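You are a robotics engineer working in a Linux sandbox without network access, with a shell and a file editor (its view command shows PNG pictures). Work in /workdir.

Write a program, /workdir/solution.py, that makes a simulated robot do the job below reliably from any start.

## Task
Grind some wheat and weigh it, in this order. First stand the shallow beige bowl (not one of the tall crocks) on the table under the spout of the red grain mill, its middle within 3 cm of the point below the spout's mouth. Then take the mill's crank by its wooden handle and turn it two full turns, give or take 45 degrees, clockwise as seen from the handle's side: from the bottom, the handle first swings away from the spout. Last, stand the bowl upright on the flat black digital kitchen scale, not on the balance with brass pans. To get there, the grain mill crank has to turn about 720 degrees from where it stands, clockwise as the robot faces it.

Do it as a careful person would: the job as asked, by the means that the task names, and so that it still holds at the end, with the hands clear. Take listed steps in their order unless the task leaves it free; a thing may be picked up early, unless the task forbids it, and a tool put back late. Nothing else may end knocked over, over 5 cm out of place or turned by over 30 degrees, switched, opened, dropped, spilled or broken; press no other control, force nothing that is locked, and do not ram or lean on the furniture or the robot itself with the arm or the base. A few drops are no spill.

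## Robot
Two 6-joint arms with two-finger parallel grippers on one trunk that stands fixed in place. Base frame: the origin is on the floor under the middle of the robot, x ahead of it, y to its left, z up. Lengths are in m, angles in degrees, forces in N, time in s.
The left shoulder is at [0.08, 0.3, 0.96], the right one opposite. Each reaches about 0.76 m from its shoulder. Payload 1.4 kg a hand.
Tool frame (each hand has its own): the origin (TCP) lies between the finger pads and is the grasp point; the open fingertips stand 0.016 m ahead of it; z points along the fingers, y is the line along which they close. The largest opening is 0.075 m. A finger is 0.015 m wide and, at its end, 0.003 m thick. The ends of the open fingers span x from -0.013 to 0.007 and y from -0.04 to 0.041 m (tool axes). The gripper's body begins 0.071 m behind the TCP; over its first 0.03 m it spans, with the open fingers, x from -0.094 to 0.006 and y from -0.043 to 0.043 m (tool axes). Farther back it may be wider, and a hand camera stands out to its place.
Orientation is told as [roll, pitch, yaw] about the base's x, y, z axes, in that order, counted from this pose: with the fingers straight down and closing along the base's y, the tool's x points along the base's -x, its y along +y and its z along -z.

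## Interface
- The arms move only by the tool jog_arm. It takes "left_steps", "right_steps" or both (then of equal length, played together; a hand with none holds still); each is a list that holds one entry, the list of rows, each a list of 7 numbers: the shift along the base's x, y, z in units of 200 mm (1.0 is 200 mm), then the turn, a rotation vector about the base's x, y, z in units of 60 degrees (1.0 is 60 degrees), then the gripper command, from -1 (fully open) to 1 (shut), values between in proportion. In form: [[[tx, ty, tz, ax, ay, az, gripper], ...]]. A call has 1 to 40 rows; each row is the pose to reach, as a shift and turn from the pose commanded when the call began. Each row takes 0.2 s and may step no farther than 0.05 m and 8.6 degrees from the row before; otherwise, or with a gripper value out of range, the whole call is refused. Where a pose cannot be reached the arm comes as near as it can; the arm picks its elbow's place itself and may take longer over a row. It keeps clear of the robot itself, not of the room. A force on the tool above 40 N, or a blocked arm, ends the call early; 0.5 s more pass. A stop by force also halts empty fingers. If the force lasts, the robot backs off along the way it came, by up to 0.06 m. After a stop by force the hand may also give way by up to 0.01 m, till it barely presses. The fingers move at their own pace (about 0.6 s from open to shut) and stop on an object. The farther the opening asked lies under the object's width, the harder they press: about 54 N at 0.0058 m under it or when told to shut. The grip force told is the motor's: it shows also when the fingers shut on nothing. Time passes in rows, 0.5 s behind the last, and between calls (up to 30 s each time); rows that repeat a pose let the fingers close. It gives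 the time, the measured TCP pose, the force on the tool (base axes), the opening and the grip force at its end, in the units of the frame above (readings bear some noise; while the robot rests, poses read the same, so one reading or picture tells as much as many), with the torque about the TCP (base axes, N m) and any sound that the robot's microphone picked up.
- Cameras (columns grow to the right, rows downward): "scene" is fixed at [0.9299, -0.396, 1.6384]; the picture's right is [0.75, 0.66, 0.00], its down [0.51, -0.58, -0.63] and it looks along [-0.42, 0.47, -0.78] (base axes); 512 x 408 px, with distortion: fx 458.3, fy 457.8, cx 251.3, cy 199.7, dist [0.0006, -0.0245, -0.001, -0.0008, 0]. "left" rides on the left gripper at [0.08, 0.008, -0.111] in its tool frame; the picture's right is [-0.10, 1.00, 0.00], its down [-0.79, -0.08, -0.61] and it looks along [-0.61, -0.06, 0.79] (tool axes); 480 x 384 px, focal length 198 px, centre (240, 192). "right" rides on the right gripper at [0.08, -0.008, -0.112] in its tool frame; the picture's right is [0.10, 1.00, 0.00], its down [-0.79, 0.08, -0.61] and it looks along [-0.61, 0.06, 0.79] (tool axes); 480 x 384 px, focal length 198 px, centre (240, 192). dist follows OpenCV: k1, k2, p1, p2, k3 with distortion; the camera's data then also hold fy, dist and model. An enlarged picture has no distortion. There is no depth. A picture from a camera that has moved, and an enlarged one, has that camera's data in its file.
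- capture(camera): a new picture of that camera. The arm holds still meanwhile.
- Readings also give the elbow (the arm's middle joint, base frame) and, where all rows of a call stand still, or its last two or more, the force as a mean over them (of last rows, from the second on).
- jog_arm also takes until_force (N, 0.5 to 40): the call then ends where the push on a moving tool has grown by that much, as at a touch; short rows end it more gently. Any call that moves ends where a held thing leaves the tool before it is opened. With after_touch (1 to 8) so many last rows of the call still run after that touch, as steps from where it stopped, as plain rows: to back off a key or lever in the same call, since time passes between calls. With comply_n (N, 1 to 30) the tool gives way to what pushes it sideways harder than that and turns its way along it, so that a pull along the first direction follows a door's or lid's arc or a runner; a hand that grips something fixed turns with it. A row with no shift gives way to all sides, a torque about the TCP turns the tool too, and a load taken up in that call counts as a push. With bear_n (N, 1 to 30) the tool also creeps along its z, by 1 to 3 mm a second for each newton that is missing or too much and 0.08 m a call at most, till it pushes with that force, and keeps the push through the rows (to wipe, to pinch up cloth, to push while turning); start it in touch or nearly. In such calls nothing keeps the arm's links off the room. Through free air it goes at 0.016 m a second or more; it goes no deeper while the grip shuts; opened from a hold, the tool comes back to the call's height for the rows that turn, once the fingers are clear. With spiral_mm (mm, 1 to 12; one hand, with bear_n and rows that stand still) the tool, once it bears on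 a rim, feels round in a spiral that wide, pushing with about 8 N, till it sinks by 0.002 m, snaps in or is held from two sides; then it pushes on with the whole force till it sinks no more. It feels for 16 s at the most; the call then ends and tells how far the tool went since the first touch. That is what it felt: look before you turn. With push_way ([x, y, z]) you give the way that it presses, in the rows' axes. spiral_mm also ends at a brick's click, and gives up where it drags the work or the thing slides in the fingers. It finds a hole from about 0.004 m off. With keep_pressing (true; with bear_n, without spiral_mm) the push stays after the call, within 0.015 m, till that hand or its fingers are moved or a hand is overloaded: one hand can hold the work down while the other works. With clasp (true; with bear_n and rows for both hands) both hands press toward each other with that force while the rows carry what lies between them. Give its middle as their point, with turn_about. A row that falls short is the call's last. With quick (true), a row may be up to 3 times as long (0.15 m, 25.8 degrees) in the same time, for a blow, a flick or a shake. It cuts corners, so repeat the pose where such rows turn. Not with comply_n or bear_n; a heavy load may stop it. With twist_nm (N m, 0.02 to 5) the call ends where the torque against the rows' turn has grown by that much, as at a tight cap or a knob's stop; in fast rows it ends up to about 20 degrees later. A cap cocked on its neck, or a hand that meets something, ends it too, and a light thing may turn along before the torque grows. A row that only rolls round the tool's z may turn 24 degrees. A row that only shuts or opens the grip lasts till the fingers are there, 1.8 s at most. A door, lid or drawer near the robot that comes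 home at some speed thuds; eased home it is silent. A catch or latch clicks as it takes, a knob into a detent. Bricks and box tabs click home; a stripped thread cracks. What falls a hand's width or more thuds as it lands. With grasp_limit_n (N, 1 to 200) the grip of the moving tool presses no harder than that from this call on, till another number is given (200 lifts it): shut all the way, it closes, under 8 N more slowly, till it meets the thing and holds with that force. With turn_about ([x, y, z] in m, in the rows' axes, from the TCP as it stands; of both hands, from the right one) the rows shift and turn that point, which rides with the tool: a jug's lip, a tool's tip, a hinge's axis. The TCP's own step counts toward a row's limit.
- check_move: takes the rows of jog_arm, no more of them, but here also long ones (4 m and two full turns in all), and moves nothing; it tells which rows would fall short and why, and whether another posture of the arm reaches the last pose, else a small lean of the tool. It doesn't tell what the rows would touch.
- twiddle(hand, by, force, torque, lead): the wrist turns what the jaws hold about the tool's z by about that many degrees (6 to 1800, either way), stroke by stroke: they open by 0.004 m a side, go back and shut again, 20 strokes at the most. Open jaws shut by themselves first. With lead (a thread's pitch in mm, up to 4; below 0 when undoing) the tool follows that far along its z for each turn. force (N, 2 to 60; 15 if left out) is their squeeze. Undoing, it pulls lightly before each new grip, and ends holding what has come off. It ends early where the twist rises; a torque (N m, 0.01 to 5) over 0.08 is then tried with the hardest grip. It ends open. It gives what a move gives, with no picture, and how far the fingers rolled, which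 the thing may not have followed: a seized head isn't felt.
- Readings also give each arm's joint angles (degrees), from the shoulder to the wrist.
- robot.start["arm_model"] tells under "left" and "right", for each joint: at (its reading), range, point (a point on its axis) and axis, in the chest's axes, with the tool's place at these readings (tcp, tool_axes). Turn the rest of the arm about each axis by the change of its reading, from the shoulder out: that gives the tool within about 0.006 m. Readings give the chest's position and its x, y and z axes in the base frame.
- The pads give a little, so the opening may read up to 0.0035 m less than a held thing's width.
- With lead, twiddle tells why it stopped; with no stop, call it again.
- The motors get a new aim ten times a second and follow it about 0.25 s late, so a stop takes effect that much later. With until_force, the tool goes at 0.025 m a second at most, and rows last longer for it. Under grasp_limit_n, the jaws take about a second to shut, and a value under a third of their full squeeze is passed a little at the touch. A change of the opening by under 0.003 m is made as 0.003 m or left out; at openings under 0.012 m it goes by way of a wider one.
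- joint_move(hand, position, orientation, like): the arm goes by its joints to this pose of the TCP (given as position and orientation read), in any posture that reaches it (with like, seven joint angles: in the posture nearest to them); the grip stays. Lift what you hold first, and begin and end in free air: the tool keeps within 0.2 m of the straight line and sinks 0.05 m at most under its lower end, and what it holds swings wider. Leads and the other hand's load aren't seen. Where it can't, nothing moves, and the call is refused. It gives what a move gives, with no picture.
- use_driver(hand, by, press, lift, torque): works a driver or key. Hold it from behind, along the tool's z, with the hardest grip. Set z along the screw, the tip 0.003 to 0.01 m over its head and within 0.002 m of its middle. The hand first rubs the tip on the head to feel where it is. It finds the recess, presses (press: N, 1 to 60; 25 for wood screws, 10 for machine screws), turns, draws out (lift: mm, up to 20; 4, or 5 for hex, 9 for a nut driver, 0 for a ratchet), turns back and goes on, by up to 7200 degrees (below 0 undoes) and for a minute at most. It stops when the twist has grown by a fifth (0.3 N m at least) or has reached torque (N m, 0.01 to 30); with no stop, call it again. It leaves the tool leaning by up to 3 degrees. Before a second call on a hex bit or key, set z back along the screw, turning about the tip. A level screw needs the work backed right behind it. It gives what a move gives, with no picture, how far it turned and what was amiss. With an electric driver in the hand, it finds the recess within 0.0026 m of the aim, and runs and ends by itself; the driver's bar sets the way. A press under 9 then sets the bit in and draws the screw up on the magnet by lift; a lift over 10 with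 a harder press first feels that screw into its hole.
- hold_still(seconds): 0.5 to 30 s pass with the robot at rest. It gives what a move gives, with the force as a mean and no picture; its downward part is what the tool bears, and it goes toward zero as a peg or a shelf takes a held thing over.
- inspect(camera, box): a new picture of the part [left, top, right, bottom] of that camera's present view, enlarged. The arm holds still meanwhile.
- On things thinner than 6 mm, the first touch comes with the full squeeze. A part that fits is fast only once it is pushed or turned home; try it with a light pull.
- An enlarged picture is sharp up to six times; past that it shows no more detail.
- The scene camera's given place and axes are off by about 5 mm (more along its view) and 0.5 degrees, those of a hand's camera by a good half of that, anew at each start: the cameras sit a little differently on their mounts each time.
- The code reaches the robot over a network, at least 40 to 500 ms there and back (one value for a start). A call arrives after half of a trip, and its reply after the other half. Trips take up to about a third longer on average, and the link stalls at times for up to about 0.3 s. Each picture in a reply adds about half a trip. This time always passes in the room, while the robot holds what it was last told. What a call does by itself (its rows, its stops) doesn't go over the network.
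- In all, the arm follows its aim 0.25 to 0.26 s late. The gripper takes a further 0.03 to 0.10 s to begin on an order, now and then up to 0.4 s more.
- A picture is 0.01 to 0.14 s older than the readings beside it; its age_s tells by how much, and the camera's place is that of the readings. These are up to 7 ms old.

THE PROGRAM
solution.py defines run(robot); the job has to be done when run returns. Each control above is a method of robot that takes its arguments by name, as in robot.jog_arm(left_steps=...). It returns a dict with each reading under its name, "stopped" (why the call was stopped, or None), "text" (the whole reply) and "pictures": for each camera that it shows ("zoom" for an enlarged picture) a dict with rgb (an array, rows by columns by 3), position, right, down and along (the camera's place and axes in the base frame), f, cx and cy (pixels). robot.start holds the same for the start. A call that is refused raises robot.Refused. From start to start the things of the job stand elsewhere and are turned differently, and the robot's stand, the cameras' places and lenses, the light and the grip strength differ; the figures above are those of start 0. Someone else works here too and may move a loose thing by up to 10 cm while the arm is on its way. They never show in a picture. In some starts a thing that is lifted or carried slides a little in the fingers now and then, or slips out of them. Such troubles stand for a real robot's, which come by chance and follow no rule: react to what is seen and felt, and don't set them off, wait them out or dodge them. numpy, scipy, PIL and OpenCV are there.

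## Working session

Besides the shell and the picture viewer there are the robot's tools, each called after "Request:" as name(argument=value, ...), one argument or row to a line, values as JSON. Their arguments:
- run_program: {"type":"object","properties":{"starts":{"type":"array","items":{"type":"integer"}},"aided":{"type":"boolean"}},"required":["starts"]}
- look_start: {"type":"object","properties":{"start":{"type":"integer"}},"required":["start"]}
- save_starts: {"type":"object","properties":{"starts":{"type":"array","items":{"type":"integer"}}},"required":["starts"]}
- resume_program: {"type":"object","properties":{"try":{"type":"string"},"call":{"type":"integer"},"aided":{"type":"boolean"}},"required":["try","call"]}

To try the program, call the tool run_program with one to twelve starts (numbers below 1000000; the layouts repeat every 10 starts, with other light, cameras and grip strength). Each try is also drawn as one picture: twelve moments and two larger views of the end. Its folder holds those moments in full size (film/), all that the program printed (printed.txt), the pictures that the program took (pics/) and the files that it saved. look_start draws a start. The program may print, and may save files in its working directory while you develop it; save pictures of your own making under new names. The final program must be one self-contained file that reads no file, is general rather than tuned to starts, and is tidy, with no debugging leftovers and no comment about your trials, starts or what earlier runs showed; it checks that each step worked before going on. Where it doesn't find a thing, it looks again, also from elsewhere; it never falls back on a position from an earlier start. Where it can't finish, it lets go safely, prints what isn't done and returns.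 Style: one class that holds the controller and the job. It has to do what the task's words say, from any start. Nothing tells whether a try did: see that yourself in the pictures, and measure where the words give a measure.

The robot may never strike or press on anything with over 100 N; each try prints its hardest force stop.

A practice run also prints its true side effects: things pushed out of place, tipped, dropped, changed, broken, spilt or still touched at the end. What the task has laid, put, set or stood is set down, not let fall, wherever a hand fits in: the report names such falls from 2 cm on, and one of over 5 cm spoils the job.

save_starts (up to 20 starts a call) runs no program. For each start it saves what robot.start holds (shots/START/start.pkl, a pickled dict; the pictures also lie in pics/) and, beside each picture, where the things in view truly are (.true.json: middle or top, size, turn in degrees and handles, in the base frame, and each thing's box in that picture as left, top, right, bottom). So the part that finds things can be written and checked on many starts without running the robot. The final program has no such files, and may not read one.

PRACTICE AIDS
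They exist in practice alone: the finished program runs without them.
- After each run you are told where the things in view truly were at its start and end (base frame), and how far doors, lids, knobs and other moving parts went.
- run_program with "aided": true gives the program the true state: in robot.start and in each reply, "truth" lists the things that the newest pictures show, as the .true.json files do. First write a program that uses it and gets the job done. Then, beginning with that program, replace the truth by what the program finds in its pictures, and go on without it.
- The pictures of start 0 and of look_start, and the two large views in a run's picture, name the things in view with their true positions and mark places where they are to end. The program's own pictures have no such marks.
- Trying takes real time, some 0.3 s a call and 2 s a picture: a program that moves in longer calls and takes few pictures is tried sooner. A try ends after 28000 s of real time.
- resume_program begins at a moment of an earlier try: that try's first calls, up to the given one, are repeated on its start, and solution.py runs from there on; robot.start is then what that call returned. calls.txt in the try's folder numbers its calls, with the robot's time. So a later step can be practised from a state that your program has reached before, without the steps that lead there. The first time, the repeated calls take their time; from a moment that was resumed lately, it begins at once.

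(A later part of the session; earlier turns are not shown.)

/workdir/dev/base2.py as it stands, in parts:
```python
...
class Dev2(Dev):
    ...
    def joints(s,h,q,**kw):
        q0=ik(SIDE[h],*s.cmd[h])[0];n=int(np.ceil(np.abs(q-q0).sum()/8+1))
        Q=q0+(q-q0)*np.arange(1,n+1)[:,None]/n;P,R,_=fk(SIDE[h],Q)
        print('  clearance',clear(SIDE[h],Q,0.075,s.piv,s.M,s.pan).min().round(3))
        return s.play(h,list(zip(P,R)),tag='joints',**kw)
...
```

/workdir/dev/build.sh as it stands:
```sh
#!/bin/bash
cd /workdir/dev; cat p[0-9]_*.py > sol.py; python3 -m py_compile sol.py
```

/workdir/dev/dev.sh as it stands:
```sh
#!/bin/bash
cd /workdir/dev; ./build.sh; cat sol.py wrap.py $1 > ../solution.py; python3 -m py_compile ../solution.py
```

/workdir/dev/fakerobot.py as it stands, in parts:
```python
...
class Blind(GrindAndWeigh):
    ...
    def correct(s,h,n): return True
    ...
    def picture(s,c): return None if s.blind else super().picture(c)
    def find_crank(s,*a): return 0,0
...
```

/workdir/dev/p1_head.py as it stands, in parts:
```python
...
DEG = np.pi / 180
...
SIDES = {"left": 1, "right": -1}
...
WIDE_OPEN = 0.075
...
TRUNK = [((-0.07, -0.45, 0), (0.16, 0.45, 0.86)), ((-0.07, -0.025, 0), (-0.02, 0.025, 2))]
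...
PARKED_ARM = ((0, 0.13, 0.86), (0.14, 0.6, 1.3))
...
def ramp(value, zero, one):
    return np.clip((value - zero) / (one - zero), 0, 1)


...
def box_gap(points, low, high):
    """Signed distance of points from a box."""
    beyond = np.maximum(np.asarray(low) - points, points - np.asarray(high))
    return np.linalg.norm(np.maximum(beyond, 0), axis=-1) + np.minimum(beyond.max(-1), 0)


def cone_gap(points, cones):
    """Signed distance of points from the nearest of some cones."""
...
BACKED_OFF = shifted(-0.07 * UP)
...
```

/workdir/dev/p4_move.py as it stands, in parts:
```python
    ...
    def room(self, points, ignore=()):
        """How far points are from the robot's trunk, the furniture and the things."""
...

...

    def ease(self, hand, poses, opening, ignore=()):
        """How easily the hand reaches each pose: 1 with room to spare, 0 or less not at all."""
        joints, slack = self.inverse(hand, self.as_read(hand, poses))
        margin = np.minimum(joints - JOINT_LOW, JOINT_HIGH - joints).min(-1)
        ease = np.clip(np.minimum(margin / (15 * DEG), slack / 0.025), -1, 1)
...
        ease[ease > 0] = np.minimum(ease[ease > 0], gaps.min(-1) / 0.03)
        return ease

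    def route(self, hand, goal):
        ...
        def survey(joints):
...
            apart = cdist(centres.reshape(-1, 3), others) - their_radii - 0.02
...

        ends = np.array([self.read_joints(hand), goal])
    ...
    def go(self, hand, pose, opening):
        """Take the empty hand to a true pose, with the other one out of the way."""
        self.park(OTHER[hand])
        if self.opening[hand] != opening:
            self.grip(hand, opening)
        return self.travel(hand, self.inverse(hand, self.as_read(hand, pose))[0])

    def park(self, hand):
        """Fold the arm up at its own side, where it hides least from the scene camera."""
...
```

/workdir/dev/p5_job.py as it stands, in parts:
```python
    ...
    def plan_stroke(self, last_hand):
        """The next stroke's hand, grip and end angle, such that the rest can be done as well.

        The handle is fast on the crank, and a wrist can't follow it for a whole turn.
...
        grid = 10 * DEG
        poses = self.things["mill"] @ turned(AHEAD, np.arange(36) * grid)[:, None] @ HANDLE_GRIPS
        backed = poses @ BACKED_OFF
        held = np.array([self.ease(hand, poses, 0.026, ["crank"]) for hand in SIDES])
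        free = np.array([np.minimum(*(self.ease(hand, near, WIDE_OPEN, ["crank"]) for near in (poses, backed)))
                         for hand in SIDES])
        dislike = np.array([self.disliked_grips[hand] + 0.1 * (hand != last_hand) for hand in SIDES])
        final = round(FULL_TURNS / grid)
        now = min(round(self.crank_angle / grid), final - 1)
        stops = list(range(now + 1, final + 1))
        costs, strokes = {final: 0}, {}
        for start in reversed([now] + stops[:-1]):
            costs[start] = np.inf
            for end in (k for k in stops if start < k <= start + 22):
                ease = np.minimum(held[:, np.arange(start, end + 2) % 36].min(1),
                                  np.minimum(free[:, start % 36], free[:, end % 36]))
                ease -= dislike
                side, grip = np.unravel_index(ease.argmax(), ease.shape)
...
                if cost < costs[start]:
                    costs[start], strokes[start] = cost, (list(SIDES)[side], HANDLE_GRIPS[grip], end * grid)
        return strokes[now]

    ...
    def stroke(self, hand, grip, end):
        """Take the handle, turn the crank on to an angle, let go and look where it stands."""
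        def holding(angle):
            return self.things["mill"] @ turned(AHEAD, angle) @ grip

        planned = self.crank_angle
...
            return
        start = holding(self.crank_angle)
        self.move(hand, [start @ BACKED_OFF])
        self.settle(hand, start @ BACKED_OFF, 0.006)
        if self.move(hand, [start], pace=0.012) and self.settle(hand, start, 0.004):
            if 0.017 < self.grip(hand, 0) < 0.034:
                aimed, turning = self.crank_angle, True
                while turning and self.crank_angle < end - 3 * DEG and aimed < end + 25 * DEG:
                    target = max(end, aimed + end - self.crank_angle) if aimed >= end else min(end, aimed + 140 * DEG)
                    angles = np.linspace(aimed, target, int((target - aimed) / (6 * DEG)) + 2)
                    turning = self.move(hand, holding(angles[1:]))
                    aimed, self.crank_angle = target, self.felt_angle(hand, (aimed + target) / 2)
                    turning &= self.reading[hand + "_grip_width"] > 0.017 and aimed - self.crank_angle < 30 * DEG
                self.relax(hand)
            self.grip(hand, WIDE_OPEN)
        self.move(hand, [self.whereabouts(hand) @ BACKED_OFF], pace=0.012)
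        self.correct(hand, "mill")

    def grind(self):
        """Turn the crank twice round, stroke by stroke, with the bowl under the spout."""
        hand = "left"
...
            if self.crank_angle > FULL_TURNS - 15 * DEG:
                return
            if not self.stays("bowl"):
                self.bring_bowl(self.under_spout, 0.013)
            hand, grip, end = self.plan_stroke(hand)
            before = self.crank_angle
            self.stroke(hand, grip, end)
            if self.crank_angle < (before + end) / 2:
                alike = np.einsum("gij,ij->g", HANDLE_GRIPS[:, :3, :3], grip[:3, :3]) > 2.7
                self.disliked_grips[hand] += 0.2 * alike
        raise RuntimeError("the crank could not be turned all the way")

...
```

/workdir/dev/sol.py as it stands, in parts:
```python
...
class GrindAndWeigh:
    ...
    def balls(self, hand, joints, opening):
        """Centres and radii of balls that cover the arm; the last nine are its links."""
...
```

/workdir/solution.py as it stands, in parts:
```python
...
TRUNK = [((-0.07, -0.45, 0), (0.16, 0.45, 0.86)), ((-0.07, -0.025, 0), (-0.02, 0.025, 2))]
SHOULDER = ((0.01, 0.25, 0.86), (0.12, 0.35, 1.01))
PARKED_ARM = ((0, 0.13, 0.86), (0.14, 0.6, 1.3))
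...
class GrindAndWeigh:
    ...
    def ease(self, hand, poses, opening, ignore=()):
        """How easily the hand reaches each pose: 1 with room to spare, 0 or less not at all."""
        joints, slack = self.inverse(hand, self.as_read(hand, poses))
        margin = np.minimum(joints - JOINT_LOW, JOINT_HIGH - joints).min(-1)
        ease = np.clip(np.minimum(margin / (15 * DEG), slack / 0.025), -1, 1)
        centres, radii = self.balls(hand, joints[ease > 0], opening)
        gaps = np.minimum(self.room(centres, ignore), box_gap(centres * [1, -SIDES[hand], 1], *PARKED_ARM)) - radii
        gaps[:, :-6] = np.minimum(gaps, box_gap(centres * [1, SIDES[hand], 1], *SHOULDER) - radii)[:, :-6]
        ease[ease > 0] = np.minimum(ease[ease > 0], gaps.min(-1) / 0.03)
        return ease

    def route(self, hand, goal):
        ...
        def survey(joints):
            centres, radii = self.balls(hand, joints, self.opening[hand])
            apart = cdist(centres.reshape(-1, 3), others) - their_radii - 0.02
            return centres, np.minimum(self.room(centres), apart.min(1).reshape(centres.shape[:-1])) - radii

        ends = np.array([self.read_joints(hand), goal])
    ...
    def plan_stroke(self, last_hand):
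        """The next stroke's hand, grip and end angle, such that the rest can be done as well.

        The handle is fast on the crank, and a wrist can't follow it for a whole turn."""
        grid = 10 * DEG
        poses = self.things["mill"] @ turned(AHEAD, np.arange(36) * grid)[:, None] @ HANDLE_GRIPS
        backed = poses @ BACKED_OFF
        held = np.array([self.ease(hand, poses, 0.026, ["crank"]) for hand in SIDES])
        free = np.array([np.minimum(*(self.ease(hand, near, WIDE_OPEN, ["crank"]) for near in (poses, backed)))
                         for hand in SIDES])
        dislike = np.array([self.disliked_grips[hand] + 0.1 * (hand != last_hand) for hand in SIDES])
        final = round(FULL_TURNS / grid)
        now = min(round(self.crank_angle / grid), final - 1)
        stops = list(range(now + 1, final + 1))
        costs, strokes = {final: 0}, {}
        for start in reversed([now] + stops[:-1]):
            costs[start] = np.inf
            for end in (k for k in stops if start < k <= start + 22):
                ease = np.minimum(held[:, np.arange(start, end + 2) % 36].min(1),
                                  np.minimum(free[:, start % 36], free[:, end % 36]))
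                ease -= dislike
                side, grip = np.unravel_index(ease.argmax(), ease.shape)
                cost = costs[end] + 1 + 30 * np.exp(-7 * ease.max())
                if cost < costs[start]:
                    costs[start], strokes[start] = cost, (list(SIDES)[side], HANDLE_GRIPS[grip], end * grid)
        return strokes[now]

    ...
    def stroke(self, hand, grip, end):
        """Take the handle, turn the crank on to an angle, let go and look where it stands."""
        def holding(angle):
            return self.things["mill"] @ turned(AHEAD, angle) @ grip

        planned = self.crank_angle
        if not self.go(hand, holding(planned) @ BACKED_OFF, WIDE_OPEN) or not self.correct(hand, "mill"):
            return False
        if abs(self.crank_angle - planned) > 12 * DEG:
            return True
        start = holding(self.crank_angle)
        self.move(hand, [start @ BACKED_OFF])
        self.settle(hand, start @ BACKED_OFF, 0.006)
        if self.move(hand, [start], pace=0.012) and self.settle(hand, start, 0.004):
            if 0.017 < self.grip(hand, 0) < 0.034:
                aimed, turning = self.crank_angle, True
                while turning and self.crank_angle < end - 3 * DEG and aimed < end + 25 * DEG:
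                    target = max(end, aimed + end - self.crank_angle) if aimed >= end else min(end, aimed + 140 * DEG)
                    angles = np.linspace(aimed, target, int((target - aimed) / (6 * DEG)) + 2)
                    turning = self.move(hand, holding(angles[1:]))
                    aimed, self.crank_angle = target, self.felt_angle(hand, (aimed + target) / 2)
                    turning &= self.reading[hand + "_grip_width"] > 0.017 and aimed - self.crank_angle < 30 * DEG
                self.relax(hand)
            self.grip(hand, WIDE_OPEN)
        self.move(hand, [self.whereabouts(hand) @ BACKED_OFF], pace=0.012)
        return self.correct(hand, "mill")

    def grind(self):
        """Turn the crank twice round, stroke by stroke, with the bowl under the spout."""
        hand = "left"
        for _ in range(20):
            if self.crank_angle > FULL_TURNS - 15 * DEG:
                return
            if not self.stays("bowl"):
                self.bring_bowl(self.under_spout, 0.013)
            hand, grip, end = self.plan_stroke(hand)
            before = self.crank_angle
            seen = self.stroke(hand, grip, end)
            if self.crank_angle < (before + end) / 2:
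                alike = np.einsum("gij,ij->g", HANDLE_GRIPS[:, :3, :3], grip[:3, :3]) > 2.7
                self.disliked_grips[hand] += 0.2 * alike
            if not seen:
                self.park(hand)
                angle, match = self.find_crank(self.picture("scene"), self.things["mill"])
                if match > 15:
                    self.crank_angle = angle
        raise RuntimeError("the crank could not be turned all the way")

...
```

```bash
cd /workdir/dev; export OMP_NUM_THREADS=1; python3 - <<'E'
import re
def sub(f,a,b):
    s=open(f).read(); assert s.count(a)==1,(f,a,s.count(a)); open(f,'w').write(s.replace(a,b))
sub('p1_head.py','SHOULDER = ((0.01, 0.25, 0.86), (0.12, 0.35, 1.01))','SHOULDER = [((0.06, 0.3, 0.86), (0.06, 0.3, 1.0), (0.09, 0.062), (0, 0))]')
sub('p4_move.py','''    def ease(self, hand, poses, opening, ignore=()):''','''    def clearance(self, hand, joints, opening, ignore=()):
        """The arm's balls, and how far the centre of each is from the room and its own shoulder."""
        centres, radii = self.balls(hand, joints, opening)
        gaps = self.room(centres, ignore)
        own = cone_gap(centres[..., :-6, :] * [1, SIDES[hand], 1], SHOULDER)
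        gaps[..., :-6] = np.minimum(gaps[..., :-6], own)
        return centres, radii, gaps

    def ease(self, hand, poses, opening, ignore=()):''')
sub('p4_move.py','''        centres, radii = self.balls(hand, joints[ease > 0], opening)
        gaps = np.minimum(self.room(centres, ignore), box_gap(centres * [1, -SIDES[hand], 1], *PARKED_ARM)) - radii
        gaps[:, :-6] = np.minimum(gaps, box_gap(centres * [1, SIDES[hand], 1], *SHOULDER) - radii)[:, :-6]
''','''        centres, radii, gaps = self.clearance(hand, joints[ease > 0], opening, ignore)
        gaps = np.minimum(gaps, box_gap(centres * [1, -SIDES[hand], 1], *PARKED_ARM)) - radii
''')
sub('p4_move.py','''            centres, radii = self.balls(hand, joints, self.opening[hand])
            apart = cdist(centres.reshape(-1, 3), others) - their_radii - 0.02
            return centres, np.minimum(self.room(centres), apart.min(1).reshape(centres.shape[:-1])) - radii
''','''            centres, radii, gaps = self.clearance(hand, joints, self.opening[hand])
            apart = cdist(centres.reshape(-1, 3), others) - their_radii - 0.02
            return centres, np.minimum(gaps, apart.min(1).reshape(gaps.shape)) - radii
''')
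sub('p5_job.py','''        The handle is fast on the crank, and a wrist can't follow it for a whole turn."""''','''        The handle is fast on the crank, and a wrist can't follow it for a whole turn.
        Let go near the level, the crank would sink by its own weight."""''')
sub('p5_job.py','''                cost = costs[end] + 1 + 30 * np.exp(-7 * ease.max())
''','''                sinking = ramp(abs(np.sin(end * grid)), 0.75, 0.94)
                cost = costs[end] + 1 + 30 * np.exp(-7 * ease.max()) + 12 * sinking ** 2
''')
sub('p5_job.py','''            seen = self.stroke(hand, grip, end)
''','''            self.stroke(hand, grip, end)
''')
sub('p5_job.py','''            if not seen:
                self.park(hand)
                angle, match = self.find_crank(self.picture("scene"), self.things["mill"])
                if match > 15:
                    self.crank_angle = angle
''','')
sub('p5_job.py','for _ in range(20):\n            if self.crank_angle >','for _ in range(30):\n            if self.crank_angle >')
sub('p5_job.py','''        if not self.go(hand, holding(planned) @ BACKED_OFF, WIDE_OPEN) or not self.correct(hand, "mill"):
            return False
        if abs(self.crank_angle - planned) > 12 * DEG:
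            return True
''','''        if (not self.go(hand, holding(planned) @ BACKED_OFF, WIDE_OPEN) or not self.correct(hand, "mill")
                or abs(self.crank_angle - planned) > 12 * DEG):
            return
''')
sub('p5_job.py','''        return self.correct(hand, "mill")

    def grind''','''        self.correct(hand, "mill")

    def grind''')
E
./build.sh; time python3 fakerobot.py 'range(10)'
```

```text
The wheat is ground and the bowl stands on the scale.
1 l0.96/11 r-1.00/6 l>140(1.00) l>230(1.00) l>400(0.76) l>580(0.81) l>720(0.71) l0.95/10 r-1.00/6 rows 967 calls 94 6s
The wheat is ground and the bowl stands on the scale.
0 l0.93/12 r-1.00/6 l>160(1.00) l>320(1.00) l>400(1.00) l>570(1.00) l>720(1.00) l0.34/13 r-1.00/6 rows 1034 calls 98 7s
The wheat is ground and the bowl stands on the scale.
3 l-1.00/13 r0.96/11 l>190(0.99) l>360(1.00) l>550(0.99) l>720(1.00) l0.34/13 r0.79/4 rows 951 calls 86 5s
The wheat is ground and the bowl stands on the scale.
4 l-1.00/11 r-1.00/6 draw l-1.00/7 r0.84/4 l>170(1.00) l>350(0.99) l>540(1.00) l>720(1.00) l-1.00/6 r0.84/4 rows 1238 calls 108 6s
The wheat is ground and the bowl stands on the scale.
2 l-1.00/13 r0.11/6 draw l-0.28/13 r0.88/10 l>50(0.72) l>130(0.36) l>210(1.00) l>320(1.00) l>410(0.72) l>490(0.36) l>570(1.00) l>720(0.68) l-1.00/13 r0.96/11 rows 1791 calls 152 11s
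The wheat is ground and the bowl stands on the scale.
6 l-1.00/11 r0.89/12 l>190(0.99) l>360(1.00) l>550(0.99) l>720(1.00) l-1.00/13 r0.90/5 rows 1014 calls 88 6s
The wheat is ground and the bowl stands on the scale.
5 l-1.00/13 r0.93/5 l>180(1.00) l>360(1.00) l>540(1.00) l>720(1.00) l-1.00/6 r0.97/8 rows 1020 calls 87 7s
The wheat is ground and the bowl stands on the scale.
7 l-1.00/13 r0.93/5 l>190(1.00) l>360(1.00) l>550(1.00) l>720(1.00) l-1.00/13 r0.87/12 rows 1003 calls 88 6s
The wheat is ground and the bowl stands on the scale.
8 l0.28/12 r-1.00/6 l>160(1.00) l>320(1.00) l>400(1.00) l>570(1.00) l>720(1.00) l0.34/13 r-1.00/6 rows 1044 calls 99 7s
The wheat is ground and the bowl stands on the scale.
9 l-1.00/11 r-0.18/6 draw l-1.00/7 r0.92/12 l>40(1.00) l>220(0.77) l>400(1.00) l>580(0.77) l>720(1.00) l-1.00/13 r0.83/5 rows 1193 calls 110 6s
real	0m35.736s
user	1m5.605s
sys	0m1.127s
```

```bash
cd /workdir/dev; ./dev.sh
```

```text
(no output)
```

Request:
run_program(
  starts=[21,22,26,27,28,29],
  aided=true,
)

```text
start 21: the program ran to its end; ended at 319 s after 132 calls; force stops 0; side effects: none; picture: runs/012_start21/film.png
truly, at the start (base frame, m): flour bowl middle [0.669, 0.251, 0.871], turned -67.0 degrees; grain mill catching spot top [0.66, 0.335, 0.84], turned -90.0 degrees; grain mill crank middle [0.474, 0.46, 0.952], turned to -0.0 degrees (shut 0.0, open 360.0); kitchen scale pan top [0.615, 0.03, 0.858], turned 90.0 degrees; kitchen scale middle [0.633, 0.03, 0.849], turned 90.0 degrees; half kilo weight middle [0.63, -0.59, 0.87], turned -90.0 degrees; kitchen balance middle [0.77, -0.33, 0.92], turned -90.0 degrees; balance beam middle [0.77, -0.33, 0.921], turned to -0.0 degrees (shut -9.0, open 9.0);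 kitchen scale tare button middle [0.719, 0.085, 0.859], slid to -0.0 (shut 0.0, open 0.002); left balance tray middle [0.77, -0.205, 0.958], turned to 0.0 degrees (shut -12.0, open 12.0); right balance tray middle [0.77, -0.455, 0.958], turned to 0.0 degrees (shut -12.0, open 12.0); utensil drawer middle [0.736, 0.107, 0.712], slid to 0.0 (shut 0.0, open 0.319); tool drawer middle [0.736, -0.53, 0.712], slid to 0.0 (shut 0.0, open 0.319)
truly, at the end (base frame, m): flour bowl middle [0.616, 0.035, 0.889], turned -67.0 degrees; grain mill catching spot top [0.66, 0.335, 0.84], turned -90.0 degrees; grain mill crank middle [0.474, 0.458, 0.952], turned to 718.7 degrees (shut 0.0, open 360.0); kitchen scale pan top [0.615, 0.03, 0.858], turned 90.0 degrees
truly, parts that move: grain mill crank turns from 0 (shut) to 360 (open) degrees: -0 at the start, -0 to 718.7 on the way, 718.7 at the end; balance beam turns from -9 (shut) to 9 (open) degrees: -0 at the start, -0 to -0 on the way, -0 at the end; kitchen scale tare button slides from 0 (shut) to 2 (open) mm: -0 at the start, -0 to -0 on the way, -0 at the end; left balance tray turns from -12 (shut) to 12 (open) degrees: 0 at the start, 0 to 0 on the way, 0 at the end; right balance tray turns from -12 (shut) to 12 (open) degrees: 0 at the start, 0 to 0 on the way, 0 at the end; utensil drawer slides from 0 (shut) to 319 (open) mm: 0 at the start, 0 to 0 on the way, 0 at the end; tool drawer slides from 0 (shut) to 319 (open) mm: 0 at the start, 0 to 0 on the way, 0 at the end
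> carry:2 > stroke:5 correct False:1
The wheat is ground and the bowl stands on the scale.

start 22: the program ran to its end; ended at 600 s after 220 calls; force stops 0; side effects: none; picture: runs/012_start22/film.png
truly, at the start (base frame, m): flour bowl middle [0.762, -0.084, 0.871], turned -42.0 degrees; grain mill catching spot top [0.51, -0.015, 0.84], turned -90.0 degrees; grain mill crank middle [0.324, 0.11, 0.952], turned to -0.0 degrees (shut 0.0, open 360.0); kitchen scale pan top [0.593, -0.32, 0.858], turned 90.0 degrees; kitchen scale middle [0.611, -0.32, 0.849], turned 90.0 degrees; utensil drawer middle [0.586, -0.243, 0.712], slid to 0.0 (shut 0.0, open 0.319); kitchen scale tare button middle [0.697, -0.265, 0.859], slid to -0.0 (shut 0.0, open 0.002); left balance tray middle [0.62, -0.555, 0.958], turned to 0.0 degrees (shut -12.0, open 12.0); bread roll middle [0.636, 0.65, 0.923]; kitchen balance middle [0.62, -0.68, 0.92], turned -90.0 degrees; balance beam middle [0.62, -0.68, 0.921], turned to -0.0 degrees (shut -9.0, open 9.0)
truly, at the end (base frame, m): flour bowl middle [0.591, -0.321, 0.889], turned -54.0 degrees; grain mill catching spot top [0.51, -0.015, 0.84], turned -90.0 degrees; grain mill crank middle [0.324, 0.108, 0.952], turned to 719.0 degrees (shut 0.0, open 360.0); kitchen scale pan top [0.593, -0.32, 0.858], turned 90.0 degrees
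truly, parts that move: grain mill crank turns from 0 (shut) to 360 (open) degrees: -0 at the start, -0.5 to 719 on the way, 719 at the end; utensil drawer slides from 0 (shut) to 319 (open) mm: 0 at the start, 0 to 0 on the way, 0 at the end; kitchen scale tare button slides from 0 (shut) to 2 (open) mm: -0 at the start, -0 to -0 on the way, -0 at the end; left balance tray turns from -12 (shut) to 12 (open) degrees: 0 at the start, 0 to 0 on the way, 0 at the end; balance beam turns from -9 (shut) to 9 (open) degrees: -0 at the start, -0 to -0 on the way, -0 at the end; coffee mill crank turns from 0 (shut) to 360 (open) degrees: 0 at the start, 0 to 0 on the way, 0 at the end; right balance tray turns from -12 (shut) to 12 (open) degrees: 0 at the start, 0 to 0 on the way, 0 at the end
> carry:3 > stroke:8
The wheat is ground and the bowl stands on the scale.

start 26: the program ran to its end; ended at 335 s after 151 calls; force stops 0; side effects: none; picture: runs/012_start26/film.png
truly, at the start (base frame, m): flour bowl middle [0.764, -0.38, 0.871], turned -117.0 degrees; grain mill catching spot top [0.704, -0.159, 0.84], turned -135.0 degrees; grain mill crank middle [0.66, 0.061, 0.952], turned to -0.0 degrees (shut 0.0, open 360.0); kitchen scale pan top [0.522, -0.409, 0.858], turned 45.0 degrees; left balance tray middle [0.399, -0.619, 0.958], turned to 0.0 degrees (shut -12.0, open 12.0); balance beam middle [0.311, -0.707, 0.921], turned to -0.0 degrees (shut -9.0, open 9.0); kitchen balance middle [0.311, -0.707, 0.92], turned -135.0 degrees; right balance tray middle [0.223, -0.796, 0.958], turned to 0.0 degrees (shut -12.0, open 12.0); kitchen scale middle [0.534, -0.422, 0.849], turned 45.0 degrees; kitchen scale tare button middle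 [0.634, -0.443, 0.859], slid to -0.0 (shut 0.0, open 0.002)
truly, at the end (base frame, m): flour bowl middle [0.519, -0.402, 0.889], turned 178.0 degrees; grain mill catching spot top [0.704, -0.159, 0.84], turned -135.0 degrees; grain mill crank middle [0.658, 0.059, 0.952], turned to 718.1 degrees (shut 0.0, open 360.0); kitchen scale pan top [0.52, -0.41, 0.858], turned 46.0 degrees; right balance tray middle [0.223, -0.796, 0.958], turned to 0.0 degrees (shut -12.0, open 12.0); balance beam middle [0.311, -0.707, 0.921], turned to -0.0 degrees (shut -9.0, open 9.0); left balance tray middle [0.399, -0.619, 0.958], turned to 0.0 degrees (shut -12.0, open 12.0); half kilo weight middle [0.028, -0.792, 0.87], turned -135.0 degrees; kitchen balance middle [0.311, -0.707, 0.92], turned -135.0 degrees; two hundred gram weight middle [-0.018, -0.838, 0.862], turned -135.0 degrees; two hundred gram weight middle [-0.057, -0.877, 0.862], turned -135.0 degrees
truly, parts that move: grain mill crank turns from 0 (shut) to 360 (open) degrees: -0 at the start, -0 to 718.1 on the way, 718.1 at the end; left balance tray turns from -12 (shut) to 12 (open) degrees: 0 at the start, 0 to 0 on the way, 0 at the end; balance beam turns from -9 (shut) to 9 (open) degrees: -0 at the start, -0 to -0 on the way, -0 at the end; right balance tray turns from -12 (shut) to 12 (open) degrees: 0 at the start, 0 to 0 on the way, 0 at the end; kitchen scale tare button slides from 0 (shut) to 2 (open) mm: -0 at the start, -0 to -0 on the way, -0 at the end; utensil drawer slides from 0 (shut) to 319 (open) mm: 0 at the start, 0 to 0 on the way, 0 at the end; soap drawer slides from 0 (shut) to 190 (open) mm: 0 at the start, 0 to 0 on the way, 0 at the end
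> carry:2 > stroke:4
The wheat is ground and the bowl stands on the scale.

start 27: the program ran to its end; ended at 306 s after 140 calls; force stops 0; side effects: none; picture: runs/012_start27/film.png
truly, at the start (base frame, m): flour bowl middle [0.754, -0.372, 0.871], turned -147.0 degrees; grain mill catching spot top [0.668, -0.194, 0.84], turned -135.0 degrees; grain mill crank middle [0.625, 0.026, 0.952], turned to -0.0 degrees (shut 0.0, open 360.0); kitchen scale pan top [0.434, -0.392, 0.858], turned 45.0 degrees; kitchen scale middle [0.447, -0.404, 0.849], turned 45.0 degrees; kitchen scale tare button middle [0.547, -0.426, 0.859], slid to -0.0 (shut 0.0, open 0.002); utensil drawer middle [0.561, -0.41, 0.712], slid to 0.0 (shut 0.0, open 0.319); left balance tray middle [0.364, -0.654, 0.958], turned to 0.0 degrees (shut -12.0, open 12.0)
truly, at the end (base frame, m): flour bowl middle [0.431, -0.39, 0.889], turned -134.0 degrees; grain mill catching spot top [0.668, -0.194, 0.84], turned -135.0 degrees; grain mill crank middle [0.627, 0.027, 0.952], turned to 721.4 degrees (shut 0.0, open 360.0); kitchen scale pan top [0.434, -0.392, 0.858], turned 45.0 degrees; balance beam middle [0.276, -0.742, 0.921], turned to -0.0 degrees (shut -9.0, open 9.0); left balance tray middle [0.364, -0.654, 0.958], turned to 0.0 degrees (shut -12.0, open 12.0); right balance tray middle [0.187, -0.831, 0.958], turned to 0.0 degrees (shut -12.0, open 12.0); kitchen balance middle [0.276, -0.742, 0.92], turned -135.0 degrees; half kilo weight middle [-0.007, -0.827, 0.87], turned -135.0 degrees; two hundred gram weight middle [-0.053, -0.873, 0.862], turned -135.0 degrees
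truly, parts that move: grain mill crank turns from 0 (shut) to 360 (open) degrees: -0 at the start, -0 to 721.4 on the way, 721.4 at the end; kitchen scale tare button slides from 0 (shut) to 2 (open) mm: -0 at the start, -0 to -0 on the way, -0 at the end; utensil drawer slides from 0 (shut) to 319 (open) mm: 0 at the start, 0 to 0 on the way, 0 at the end; left balance tray turns from -12 (shut) to 12 (open) degrees: 0 at the start, 0 to 0 on the way, 0 at the end; soap drawer slides from 0 (shut) to 190 (open) mm: 0 at the start, 0 to 0 on the way, 0 at the end; balance beam turns from -9 (shut) to 9 (open) degrees: -0 at the start, -0 to -0 on the way, -0 at the end; right balance tray turns from -12 (shut) to 12 (open) degrees: 0 at the start, 0 to 0 on the way, 0 at the end
> carry:2 > stroke:4
The wheat is ground and the bowl stands on the scale.

start 28: the program ran to its end; ended at 257 s after 80 calls; force stops 2, the hardest at 49 N; side effects: none; picture: runs/012_start28/film.png
truly, at the start (base frame, m): flour bowl middle [0.767, 0.143, 0.871], turned 175.0 degrees; grain mill catching spot top [0.71, 0.185, 0.84], turned -90.0 degrees; grain mill crank middle [0.524, 0.31, 0.952], turned to -0.0 degrees (shut 0.0, open 360.0); kitchen scale pan top [0.648, -0.12, 0.858], turned 90.0 degrees; kitchen scale middle [0.666, -0.12, 0.849], turned 90.0 degrees; kitchen scale tare button middle [0.752, -0.065, 0.859], slid to -0.0 (shut 0.0, open 0.002); left balance tray middle [0.82, -0.355, 0.958], turned to 0.0 degrees (shut -12.0, open 12.0)
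truly, at the end (base frame, m): flour bowl middle [0.796, 0.094, 0.871], turned 172.0 degrees; grain mill catching spot top [0.71, 0.185, 0.84], turned -90.0 degrees; grain mill crank middle [0.524, 0.31, 0.952], turned to -0.0 degrees (shut 0.0, open 360.0); kitchen scale pan top [0.648, -0.12, 0.858], turned 90.0 degrees
truly, parts that move: grain mill crank turns from 0 (shut) to 360 (open) degrees: -0 at the start, -0 to -0 on the way, -0 at the end; kitchen scale tare button slides from 0 (shut) to 2 (open) mm: -0 at the start, -0 to -0 on the way, -0 at the end; left balance tray turns from -12 (shut) to 12 (open) degrees: 0 at the start, 0 to 0 on the way, 0 at the end; utensil drawer slides from 0 (shut) to 319 (open) mm: 0 at the start, 0 to 0 on the way, 0 at the end
> carry:1 > draw:3 !!:2  NO:1
Stopped: the bowl is out of reach. Not done: standing the bowl under the spout; turning the crank twice; standing the bowl on the scale

start 29: the program ran to its end; ended at 430 s after 169 calls; force stops 0; side effects: none; picture: runs/012_start29/film.png
truly, at the start (base frame, m): flour bowl middle [0.823, -0.273, 0.871], turned -8.0 degrees; grain mill catching spot top [0.739, -0.124, 0.84], turned -135.0 degrees; grain mill crank middle [0.696, 0.096, 0.952], turned to -0.0 degrees (shut 0.0, open 360.0); kitchen scale pan top [0.489, -0.305, 0.858], turned 45.0 degrees; kitchen scale middle [0.502, -0.318, 0.849], turned 45.0 degrees; kitchen scale tare button middle [0.602, -0.34, 0.859], slid to -0.0 (shut 0.0, open 0.002); left balance tray middle [0.435, -0.583, 0.958], turned to 0.0 degrees (shut -12.0, open 12.0); utensil drawer middle [0.631, -0.339, 0.712], slid to 0.0 (shut 0.0, open 0.319); kitchen balance middle [0.346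, -0.672, 0.92], turned -135.0 degrees; balance beam middle [0.346, -0.672, 0.921], turned to -0.0 degrees (shut -9.0, open 9.0)
truly, at the end (base frame, m): flour bowl middle [0.483, -0.301, 0.889], turned -14.0 degrees; grain mill catching spot top [0.739, -0.124, 0.84], turned -135.0 degrees; grain mill crank middle [0.702, 0.103, 0.953], turned to 725.9 degrees (shut 0.0, open 360.0); kitchen scale pan top [0.489, -0.305, 0.858], turned 45.0 degrees; right balance tray middle [0.258, -0.76, 0.958], turned to 0.0 degrees (shut -12.0, open 12.0); half kilo weight middle [0.064, -0.757, 0.87], turned -135.0 degrees; balance beam middle [0.346, -0.672, 0.921], turned to -0.0 degrees (shut -9.0, open 9.0); two hundred gram weight middle [0.018, -0.803, 0.862], turned -135.0 degrees; left balance tray middle [0.435, -0.583, 0.958], turned to 0.0 degrees (shut -12.0, open 12.0); kitchen balance middle [0.346, -0.672, 0.92], turned -135.0 degrees; two hundred gram weight middle [-0.021, -0.841, 0.862], turned -135.0 degrees; hundred gram weight middle [-0.057, -0.877, 0.858], turned -135.0 degrees
truly, parts that move: grain mill crank turns from 0 (shut) to 360 (open) degrees: -0 at the start, -0.9 to 725.9 on the way, 725.9 at the end; kitchen scale tare button slides from 0 (shut) to 2 (open) mm: -0 at the start, -0 to -0 on the way, -0 at the end; left balance tray turns from -12 (shut) to 12 (open) degrees: 0 at the start, 0 to 0 on the way, 0 at the end; utensil drawer slides from 0 (shut) to 319 (open) mm: 0 at the start, 0 to 0 on the way, 0 at the end; balance beam turns from -9 (shut) to 9 (open) degrees: -0 at the start, -0 to -0 on the way, -0 at the end; right balance tray turns from -12 (shut) to 12 (open) degrees: 0 at the start, 0 to 0 on the way, 0 at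 the end; tool drawer slides from 0 (shut) to 319 (open) mm: 0 at the start, 0 to 0 on the way, 0 at the end
> carry:2 > draw:1 > stroke:5
The wheat is ground and the bowl stands on the scale.
```

```bash
cd /workdir; cut -c1-200 runs/012_start28/log.txt
```

```text
[pic 0 call 1 scene] bowl [0.767, 0.143, 0.871] tilt 0 crank -0.0
locate mill any [0.557 0.323 1.04 ] tilt 0 match 0.93
[pic 1 call 2 scene] bowl [0.767, 0.143, 0.871] tilt 0 crank -0.0
locate bowl any [0.762 0.151 0.84 ] tilt 0 match 0.97
locate scale any [ 0.661 -0.109  0.84 ] tilt 0 match 1.00
> bring_bowl 0.013
  [pic 2 call 3 scene] bowl [0.767, 0.143, 0.871] tilt 0 crank -0.0
  locate bowl near [0.762 0.151 0.84 ] tilt 0 match 0.97
  locate scale near [ 0.661 -0.109  0.84 ] tilt 0 match 0.99
  plan_carry left ease 0.69 style 12 places 45..48 (call 3, t 0.0)
  plan_carry right ease -1.00 style 6 places 0..0 (call 3, t 0.0)
  > carry_bowl left 12
      park right None P[ 0.082 -0.532  1.1  ] off[ 1 -3  2 -1  0  0] F[ 2 -2  3] w0.075 f0.0 (call 6, t 18.5)
      grip left 0.045 P[0.306 0.3   0.885] off[0 0 0 0 0 0] F[0 0 0] w0.045 f0.0 (call 7, t 19.8)
    go left True P[0.665 0.126 0.958] off[-3  3  3  0  0  1] F[-4  1  0] w0.045 f0.0 (call 9, t 31.0)
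    [pic 3 call 10 scene] bowl [0.812, 0.088, 0.871] tilt 0 crank -0.0
    locate bowl near NO
    locate bowl any [0.808 0.095 0.84 ] tilt 0 match 0.97
  park left None P[0.081 0.533 1.099] off[1 4 1 0 0 0] F[0 2 3] w0.045 f0.1 (call 15, t 56.6)
  [pic 4 call 16 scene] bowl [0.812, 0.088, 0.871] tilt 0 crank -0.0
  locate bowl near [0.808 0.095 0.84 ] tilt 0 match 0.96
  locate scale near [ 0.661 -0.109  0.84 ] tilt 0 match 1.00
  plan_carry left ease -0.52 style 6 places 22..31 (call 16, t 56.6)
  plan_carry right ease -1.00 style 7 places 0..0 (call 16, t 56.6)
  > draw_bowl left
      grip left 0.05 P[0.08  0.533 1.099] off[0 4 2 1 0 0] F[2 2 2] w0.05 f0.3 (call 17, t 58.6)
    go left True P[0.69  0.13  0.946] off[ -3 -15  12  -1  -1  -2] F[-4 -2  2] w0.05 f0.1 (call 22, t 85.3)
    [pic 5 call 23 scene] bowl [0.812, 0.088, 0.871] tilt 0 crank -0.0
    locate bowl near [0.808 0.095 0.84 ] tilt 0 match 0.96
      [pic 6 call 24 left] bowl [0.812, 0.088, 0.871] tilt 0 crank -0.0
      measure bowl 0.74 [-3.4  4.  -4.6 -0.8 -3.2  0.1  0. ]
    correct True shift [-0.6 -3.1  0.7] turn [ 3.2 -0.4 -0.5] crank 0.0 (call 24, t 85.3)
      move left True P[0.697 0.136 0.94 ] off[  1 -26  18   0  -3  -3] F[ 3 -7  3] w0.05 f0.0 (call 25, t 87.7)
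      move left True P[0.693 0.138 0.935] off[  0 -34  18   1  -4  -4] F[-11  -5   1] w0.05 f0.1 (call 26, t 88.8)
      move left True P[0.691 0.138 0.935] off[ -3 -41  20   2  -4  -5] F[-9 -8  2] w0.05 f0.0 (call 27, t 89.8)
    settle True miss [-2.3 -9.5  2.   0.6 -0.3 -1. ] (call 27, t 89.8)
    move left True P[0.703 0.145 0.929] off[-16 -23  35   2  -1   5] F[-31  -6   7] w0.05 f0.1 (call 28, t 91.5)
   !! call 29 stopped in row 1 (left hand): the force on the tool passed its limit at 49 N (the readings are from after the stop); the commanded pose is now the measured one []
      move left False P[0.701 0.158 0.921] off[0 0 0 0 0 0] F[-1  1  1] w0.05 f0.1 (call 29, t 92.7)
    settle False miss [-18.4  21.3   9.5   2.2   3.3  11.9] (call 29, t 92.7)
    move left True P[0.659 0.158 0.969] off[ 8 -9 -2 -1 -1 -3] F[ 7 -2  0] w0.05 f0.0 (call 30, t 95.1)
  park left None P[0.086 0.52  1.105] off[ 6 -9  8  4  2  0] F[2 2 2] w0.05 f0.1 (call 35, t 121.6)
  [pic 7 call 36 scene] bowl [0.812, 0.088, 0.871] tilt 0 crank -0.0
  locate bowl near [0.808 0.095 0.84 ] tilt 0 match 0.96
  locate scale near [ 0.661 -0.109  0.84 ] tilt 0 match 1.00
  plan_carry left ease -0.28 style 13 places 44..49 (call 36, t 121.6)
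  plan_carry right ease -1.00 style 12 places 0..0 (call 36, t 121.6)
  > draw_bowl left
    go left True P[0.685 0.099 0.925] off[  3 -15  -3   4   2   1] F[ 0  0 -2] w0.05 f0.0 (call 41, t 148.0)
    [pic 8 call 42 scene] bowl [0.812, 0.088, 0.871] tilt 0
    locate bowl near [0.808 0.095 0.84 ] tilt 0 match 0.96
      [pic 9 call 43 left] bowl [0.812, 0.088, 0.871] tilt 0
      measure bowl 0.92 [ 4.2 -0.8 -1.9 -2.2 -4.7 -0.7  0. ]
    correct True shift [-10.4   1.   -2.5] turn [-1.7 -1.7  0.5] crank 0.0 (call 43, t 148.0)
      move left True P[0.698 0.096 0.937] off[  2 -24   0   3   2   1] F[ 5 -5  0] w0.0499 f0.0 (call 44, t 150.5)
      move left True P[0.692 0.098 0.937] off[  1 -34   4   3   1  -1] F[ 9 -7  0] w0.05 f0.1 (call 45, t 151.5)
      move left True P[0.692 0.099 0.934] off[  2 -42   6   2   0  -3] F[-3 -3 -1] w0.05 f0.9 (call 46, t 152.6)
    settle True miss [  0.3 -11.1   2.9  -0.5  -1.1  -2. ] (call 46, t 152.6)
   !! call 47 stopped in row 4 (left hand): the force on the tool passed its limit at 40 N (the readings are from after the stop); the commanded pose is now the measured one []
    move left False P[0.712 0.089 0.945] off[0 0 0 0 0 0] F[ 6 -3  1] w0.05 f0.1 (call 47, t 154.4)
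    move left True P[0.657 0.103 0.973] off[  2   3 -10   1   1   0] F[ 8 -2  0] w0.05 f0.1 (call 48, t 156.8)
  park left None P[0.083 0.534 1.097] off[ 3  5 -1  1  0  0] F[2 1 2] w0.05 f0.0 (call 52, t 179.4)
  [pic 10 call 53 scene] bowl [0.812, 0.088, 0.871] tilt 0 crank -0.0
  locate bowl near [0.808 0.095 0.84 ] tilt 0 match 0.96
  locate scale near [ 0.661 -0.109  0.84 ] tilt 0 match 1.00
  plan_carry left ease -0.95 style 6 places 22..31 (call 53, t 179.4)
  plan_carry right ease -1.00 style 10 places 0..0 (call 53, t 179.4)
  > draw_bowl left
    go left True P[0.691 0.126 0.93 ] off[ -9 -20   1  -1   1  -3] F[-12  -3   0] w0.05 f0.0 (call 58, t 207.4)
    [pic 11 call 59 scene] bowl [0.812, 0.088, 0.871] tilt 0 crank -0.0
    locate bowl near [0.808 0.095 0.84 ] tilt 0 match 0.96
      [pic 12 call 60 left] bowl [0.812, 0.088, 0.871] tilt 0 crank -0.0
      measure bowl 0.76 [ -5.6   0.1 -15.6  -3.4  -2.3  -0.2   0. ]
    correct True shift [-6.5  4.4  4.5] turn [ 1.8 -0.3  2.1] crank 0.0 (call 60, t 207.4)
      move left True P[0.702 0.16  0.923] off[ 3  5  7 -1 -1  0] F[ 6 -1  0] w0.05 f0.2 (call 61, t 209.8)
      move left True P[0.695 0.146 0.917] off[ 0  5  1 -1  0  0] F[-6  2  1] w0.05 f0.1 (call 62, t 210.9)
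      move left True P[0.697 0.143 0.923] off[ 1  6  3 -1 -1  0] F[0 1 0] w0.05 f0.0 (call 63, t 211.9)
    settle True miss [ 0.8  1.2  0.4 -0.4 -0.4  0.2] (call 63, t 211.9)
    move left True P[0.724 0.131 0.908] off[ 1  5  4 -1 -1 -1] F[-14   4   1] w0.05 f0.1 (call 64, t 213.6)
    settle True miss [ 0.5  0.8  1.8 -0.4 -0.5 -0. ] (call 64, t 213.6)
      [pic 13 call 65 left] bowl [0.812, 0.088, 0.871] tilt 0 crank -0.0
      measure bowl 0.93 [-0.4 -6.1  1.7 -0.4  0.5 -0.5  0. ]
    correct True shift [-4.7 11.4  2.4] turn [1.5 0.4 2.3] crank 0.0 (call 65, t 213.6)
      move left True P[0.749 0.112 0.891] off[ 2  5  7 -1 -1  0] F[-11   4   0] w0.05 f0.1 (call 66, t 216.0)
        move left True P[0.748 0.112 0.89 ] off[ 2  5  9 -1 -1  0] F[-6  2  0] w0.05 f0.0 (call 67, t 217.1)
      settle True miss [ 0.7  0.6  2.8  0.  -0.1 -0.1] (call 67, t 217.1)
      grip left 0.0042 P[0.742 0.114 0.876] off[-5  7 -5  0  2  0] F[-4  1  1] w0.0042 f55.3 (call 68, t 218.7)
    pinch left True P[0.742 0.114 0.876] off[-5  7 -5  0  2  0] F[-4  1  1] w0.0042 f55.3 (call 68, t 218.7)
    move left True P[0.733 0.125 0.879] off[ 5 -5 -2 -1 -1 -1] F[12 -4 -1] w0.0042 f55.2 (call 69, t 220.8)
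    relax left None P[0.734 0.125 0.879] off[ 1  0 -1  0  0 -1] F[12 -3  1] w0.0041 f54.6 (call 70, t 221.8)
    grip left 0.0204 P[0.734 0.124 0.879] off[ 1 -1  0 -1 -1 -1] F[1 0 0] w0.0204 f1.0 (call 71, t 223.0)
    grip left 0.0503 P[0.737 0.123 0.883] off[ 5 -2  4 -1 -2 -1] F[ 4 -1  1] w0.0503 f0.1 (call 72, t 224.2)
    move left True P[0.688 0.148 0.917] off[ -1   2 -11   0   1   0] F[ 8 -3 -1] w0.0503 f0.1 (call 73, t 226.5)
  park left None P[0.081 0.534 1.097] off[ 1  5 -1  1  1  0] F[1 2 4] w0.0503 f0.0 (call 79, t 256.8)
  [pic 14 call 80 scene] bowl [0.796, 0.094, 0.871] tilt 0 crank -0.0
  locate bowl near [0.791 0.102 0.84 ] tilt 0 match 0.96
  locate scale near [ 0.661 -0.109  0.84 ] tilt 0 match 1.00
  plan_carry left ease 0.02 style 13 places 44..49 (call 80, t 256.8)
  plan_carry right ease -1.00 style 6 places 0..0 (call 80, t 256.8)
  stopover [0.645 0.082 0.84 ] (call 80, t 256.8)
  plan_carry left ease 0.02 style 13 places 44..46 (call 80, t 256.8)
  plan_carry right ease -1.00 style 6 places 31..28 (call 80, t 256.8)
Stopped: the bowl is out of reach. Not done: standing the bowl under the spout; turning the crank twice; standing the bowl on the scale
```

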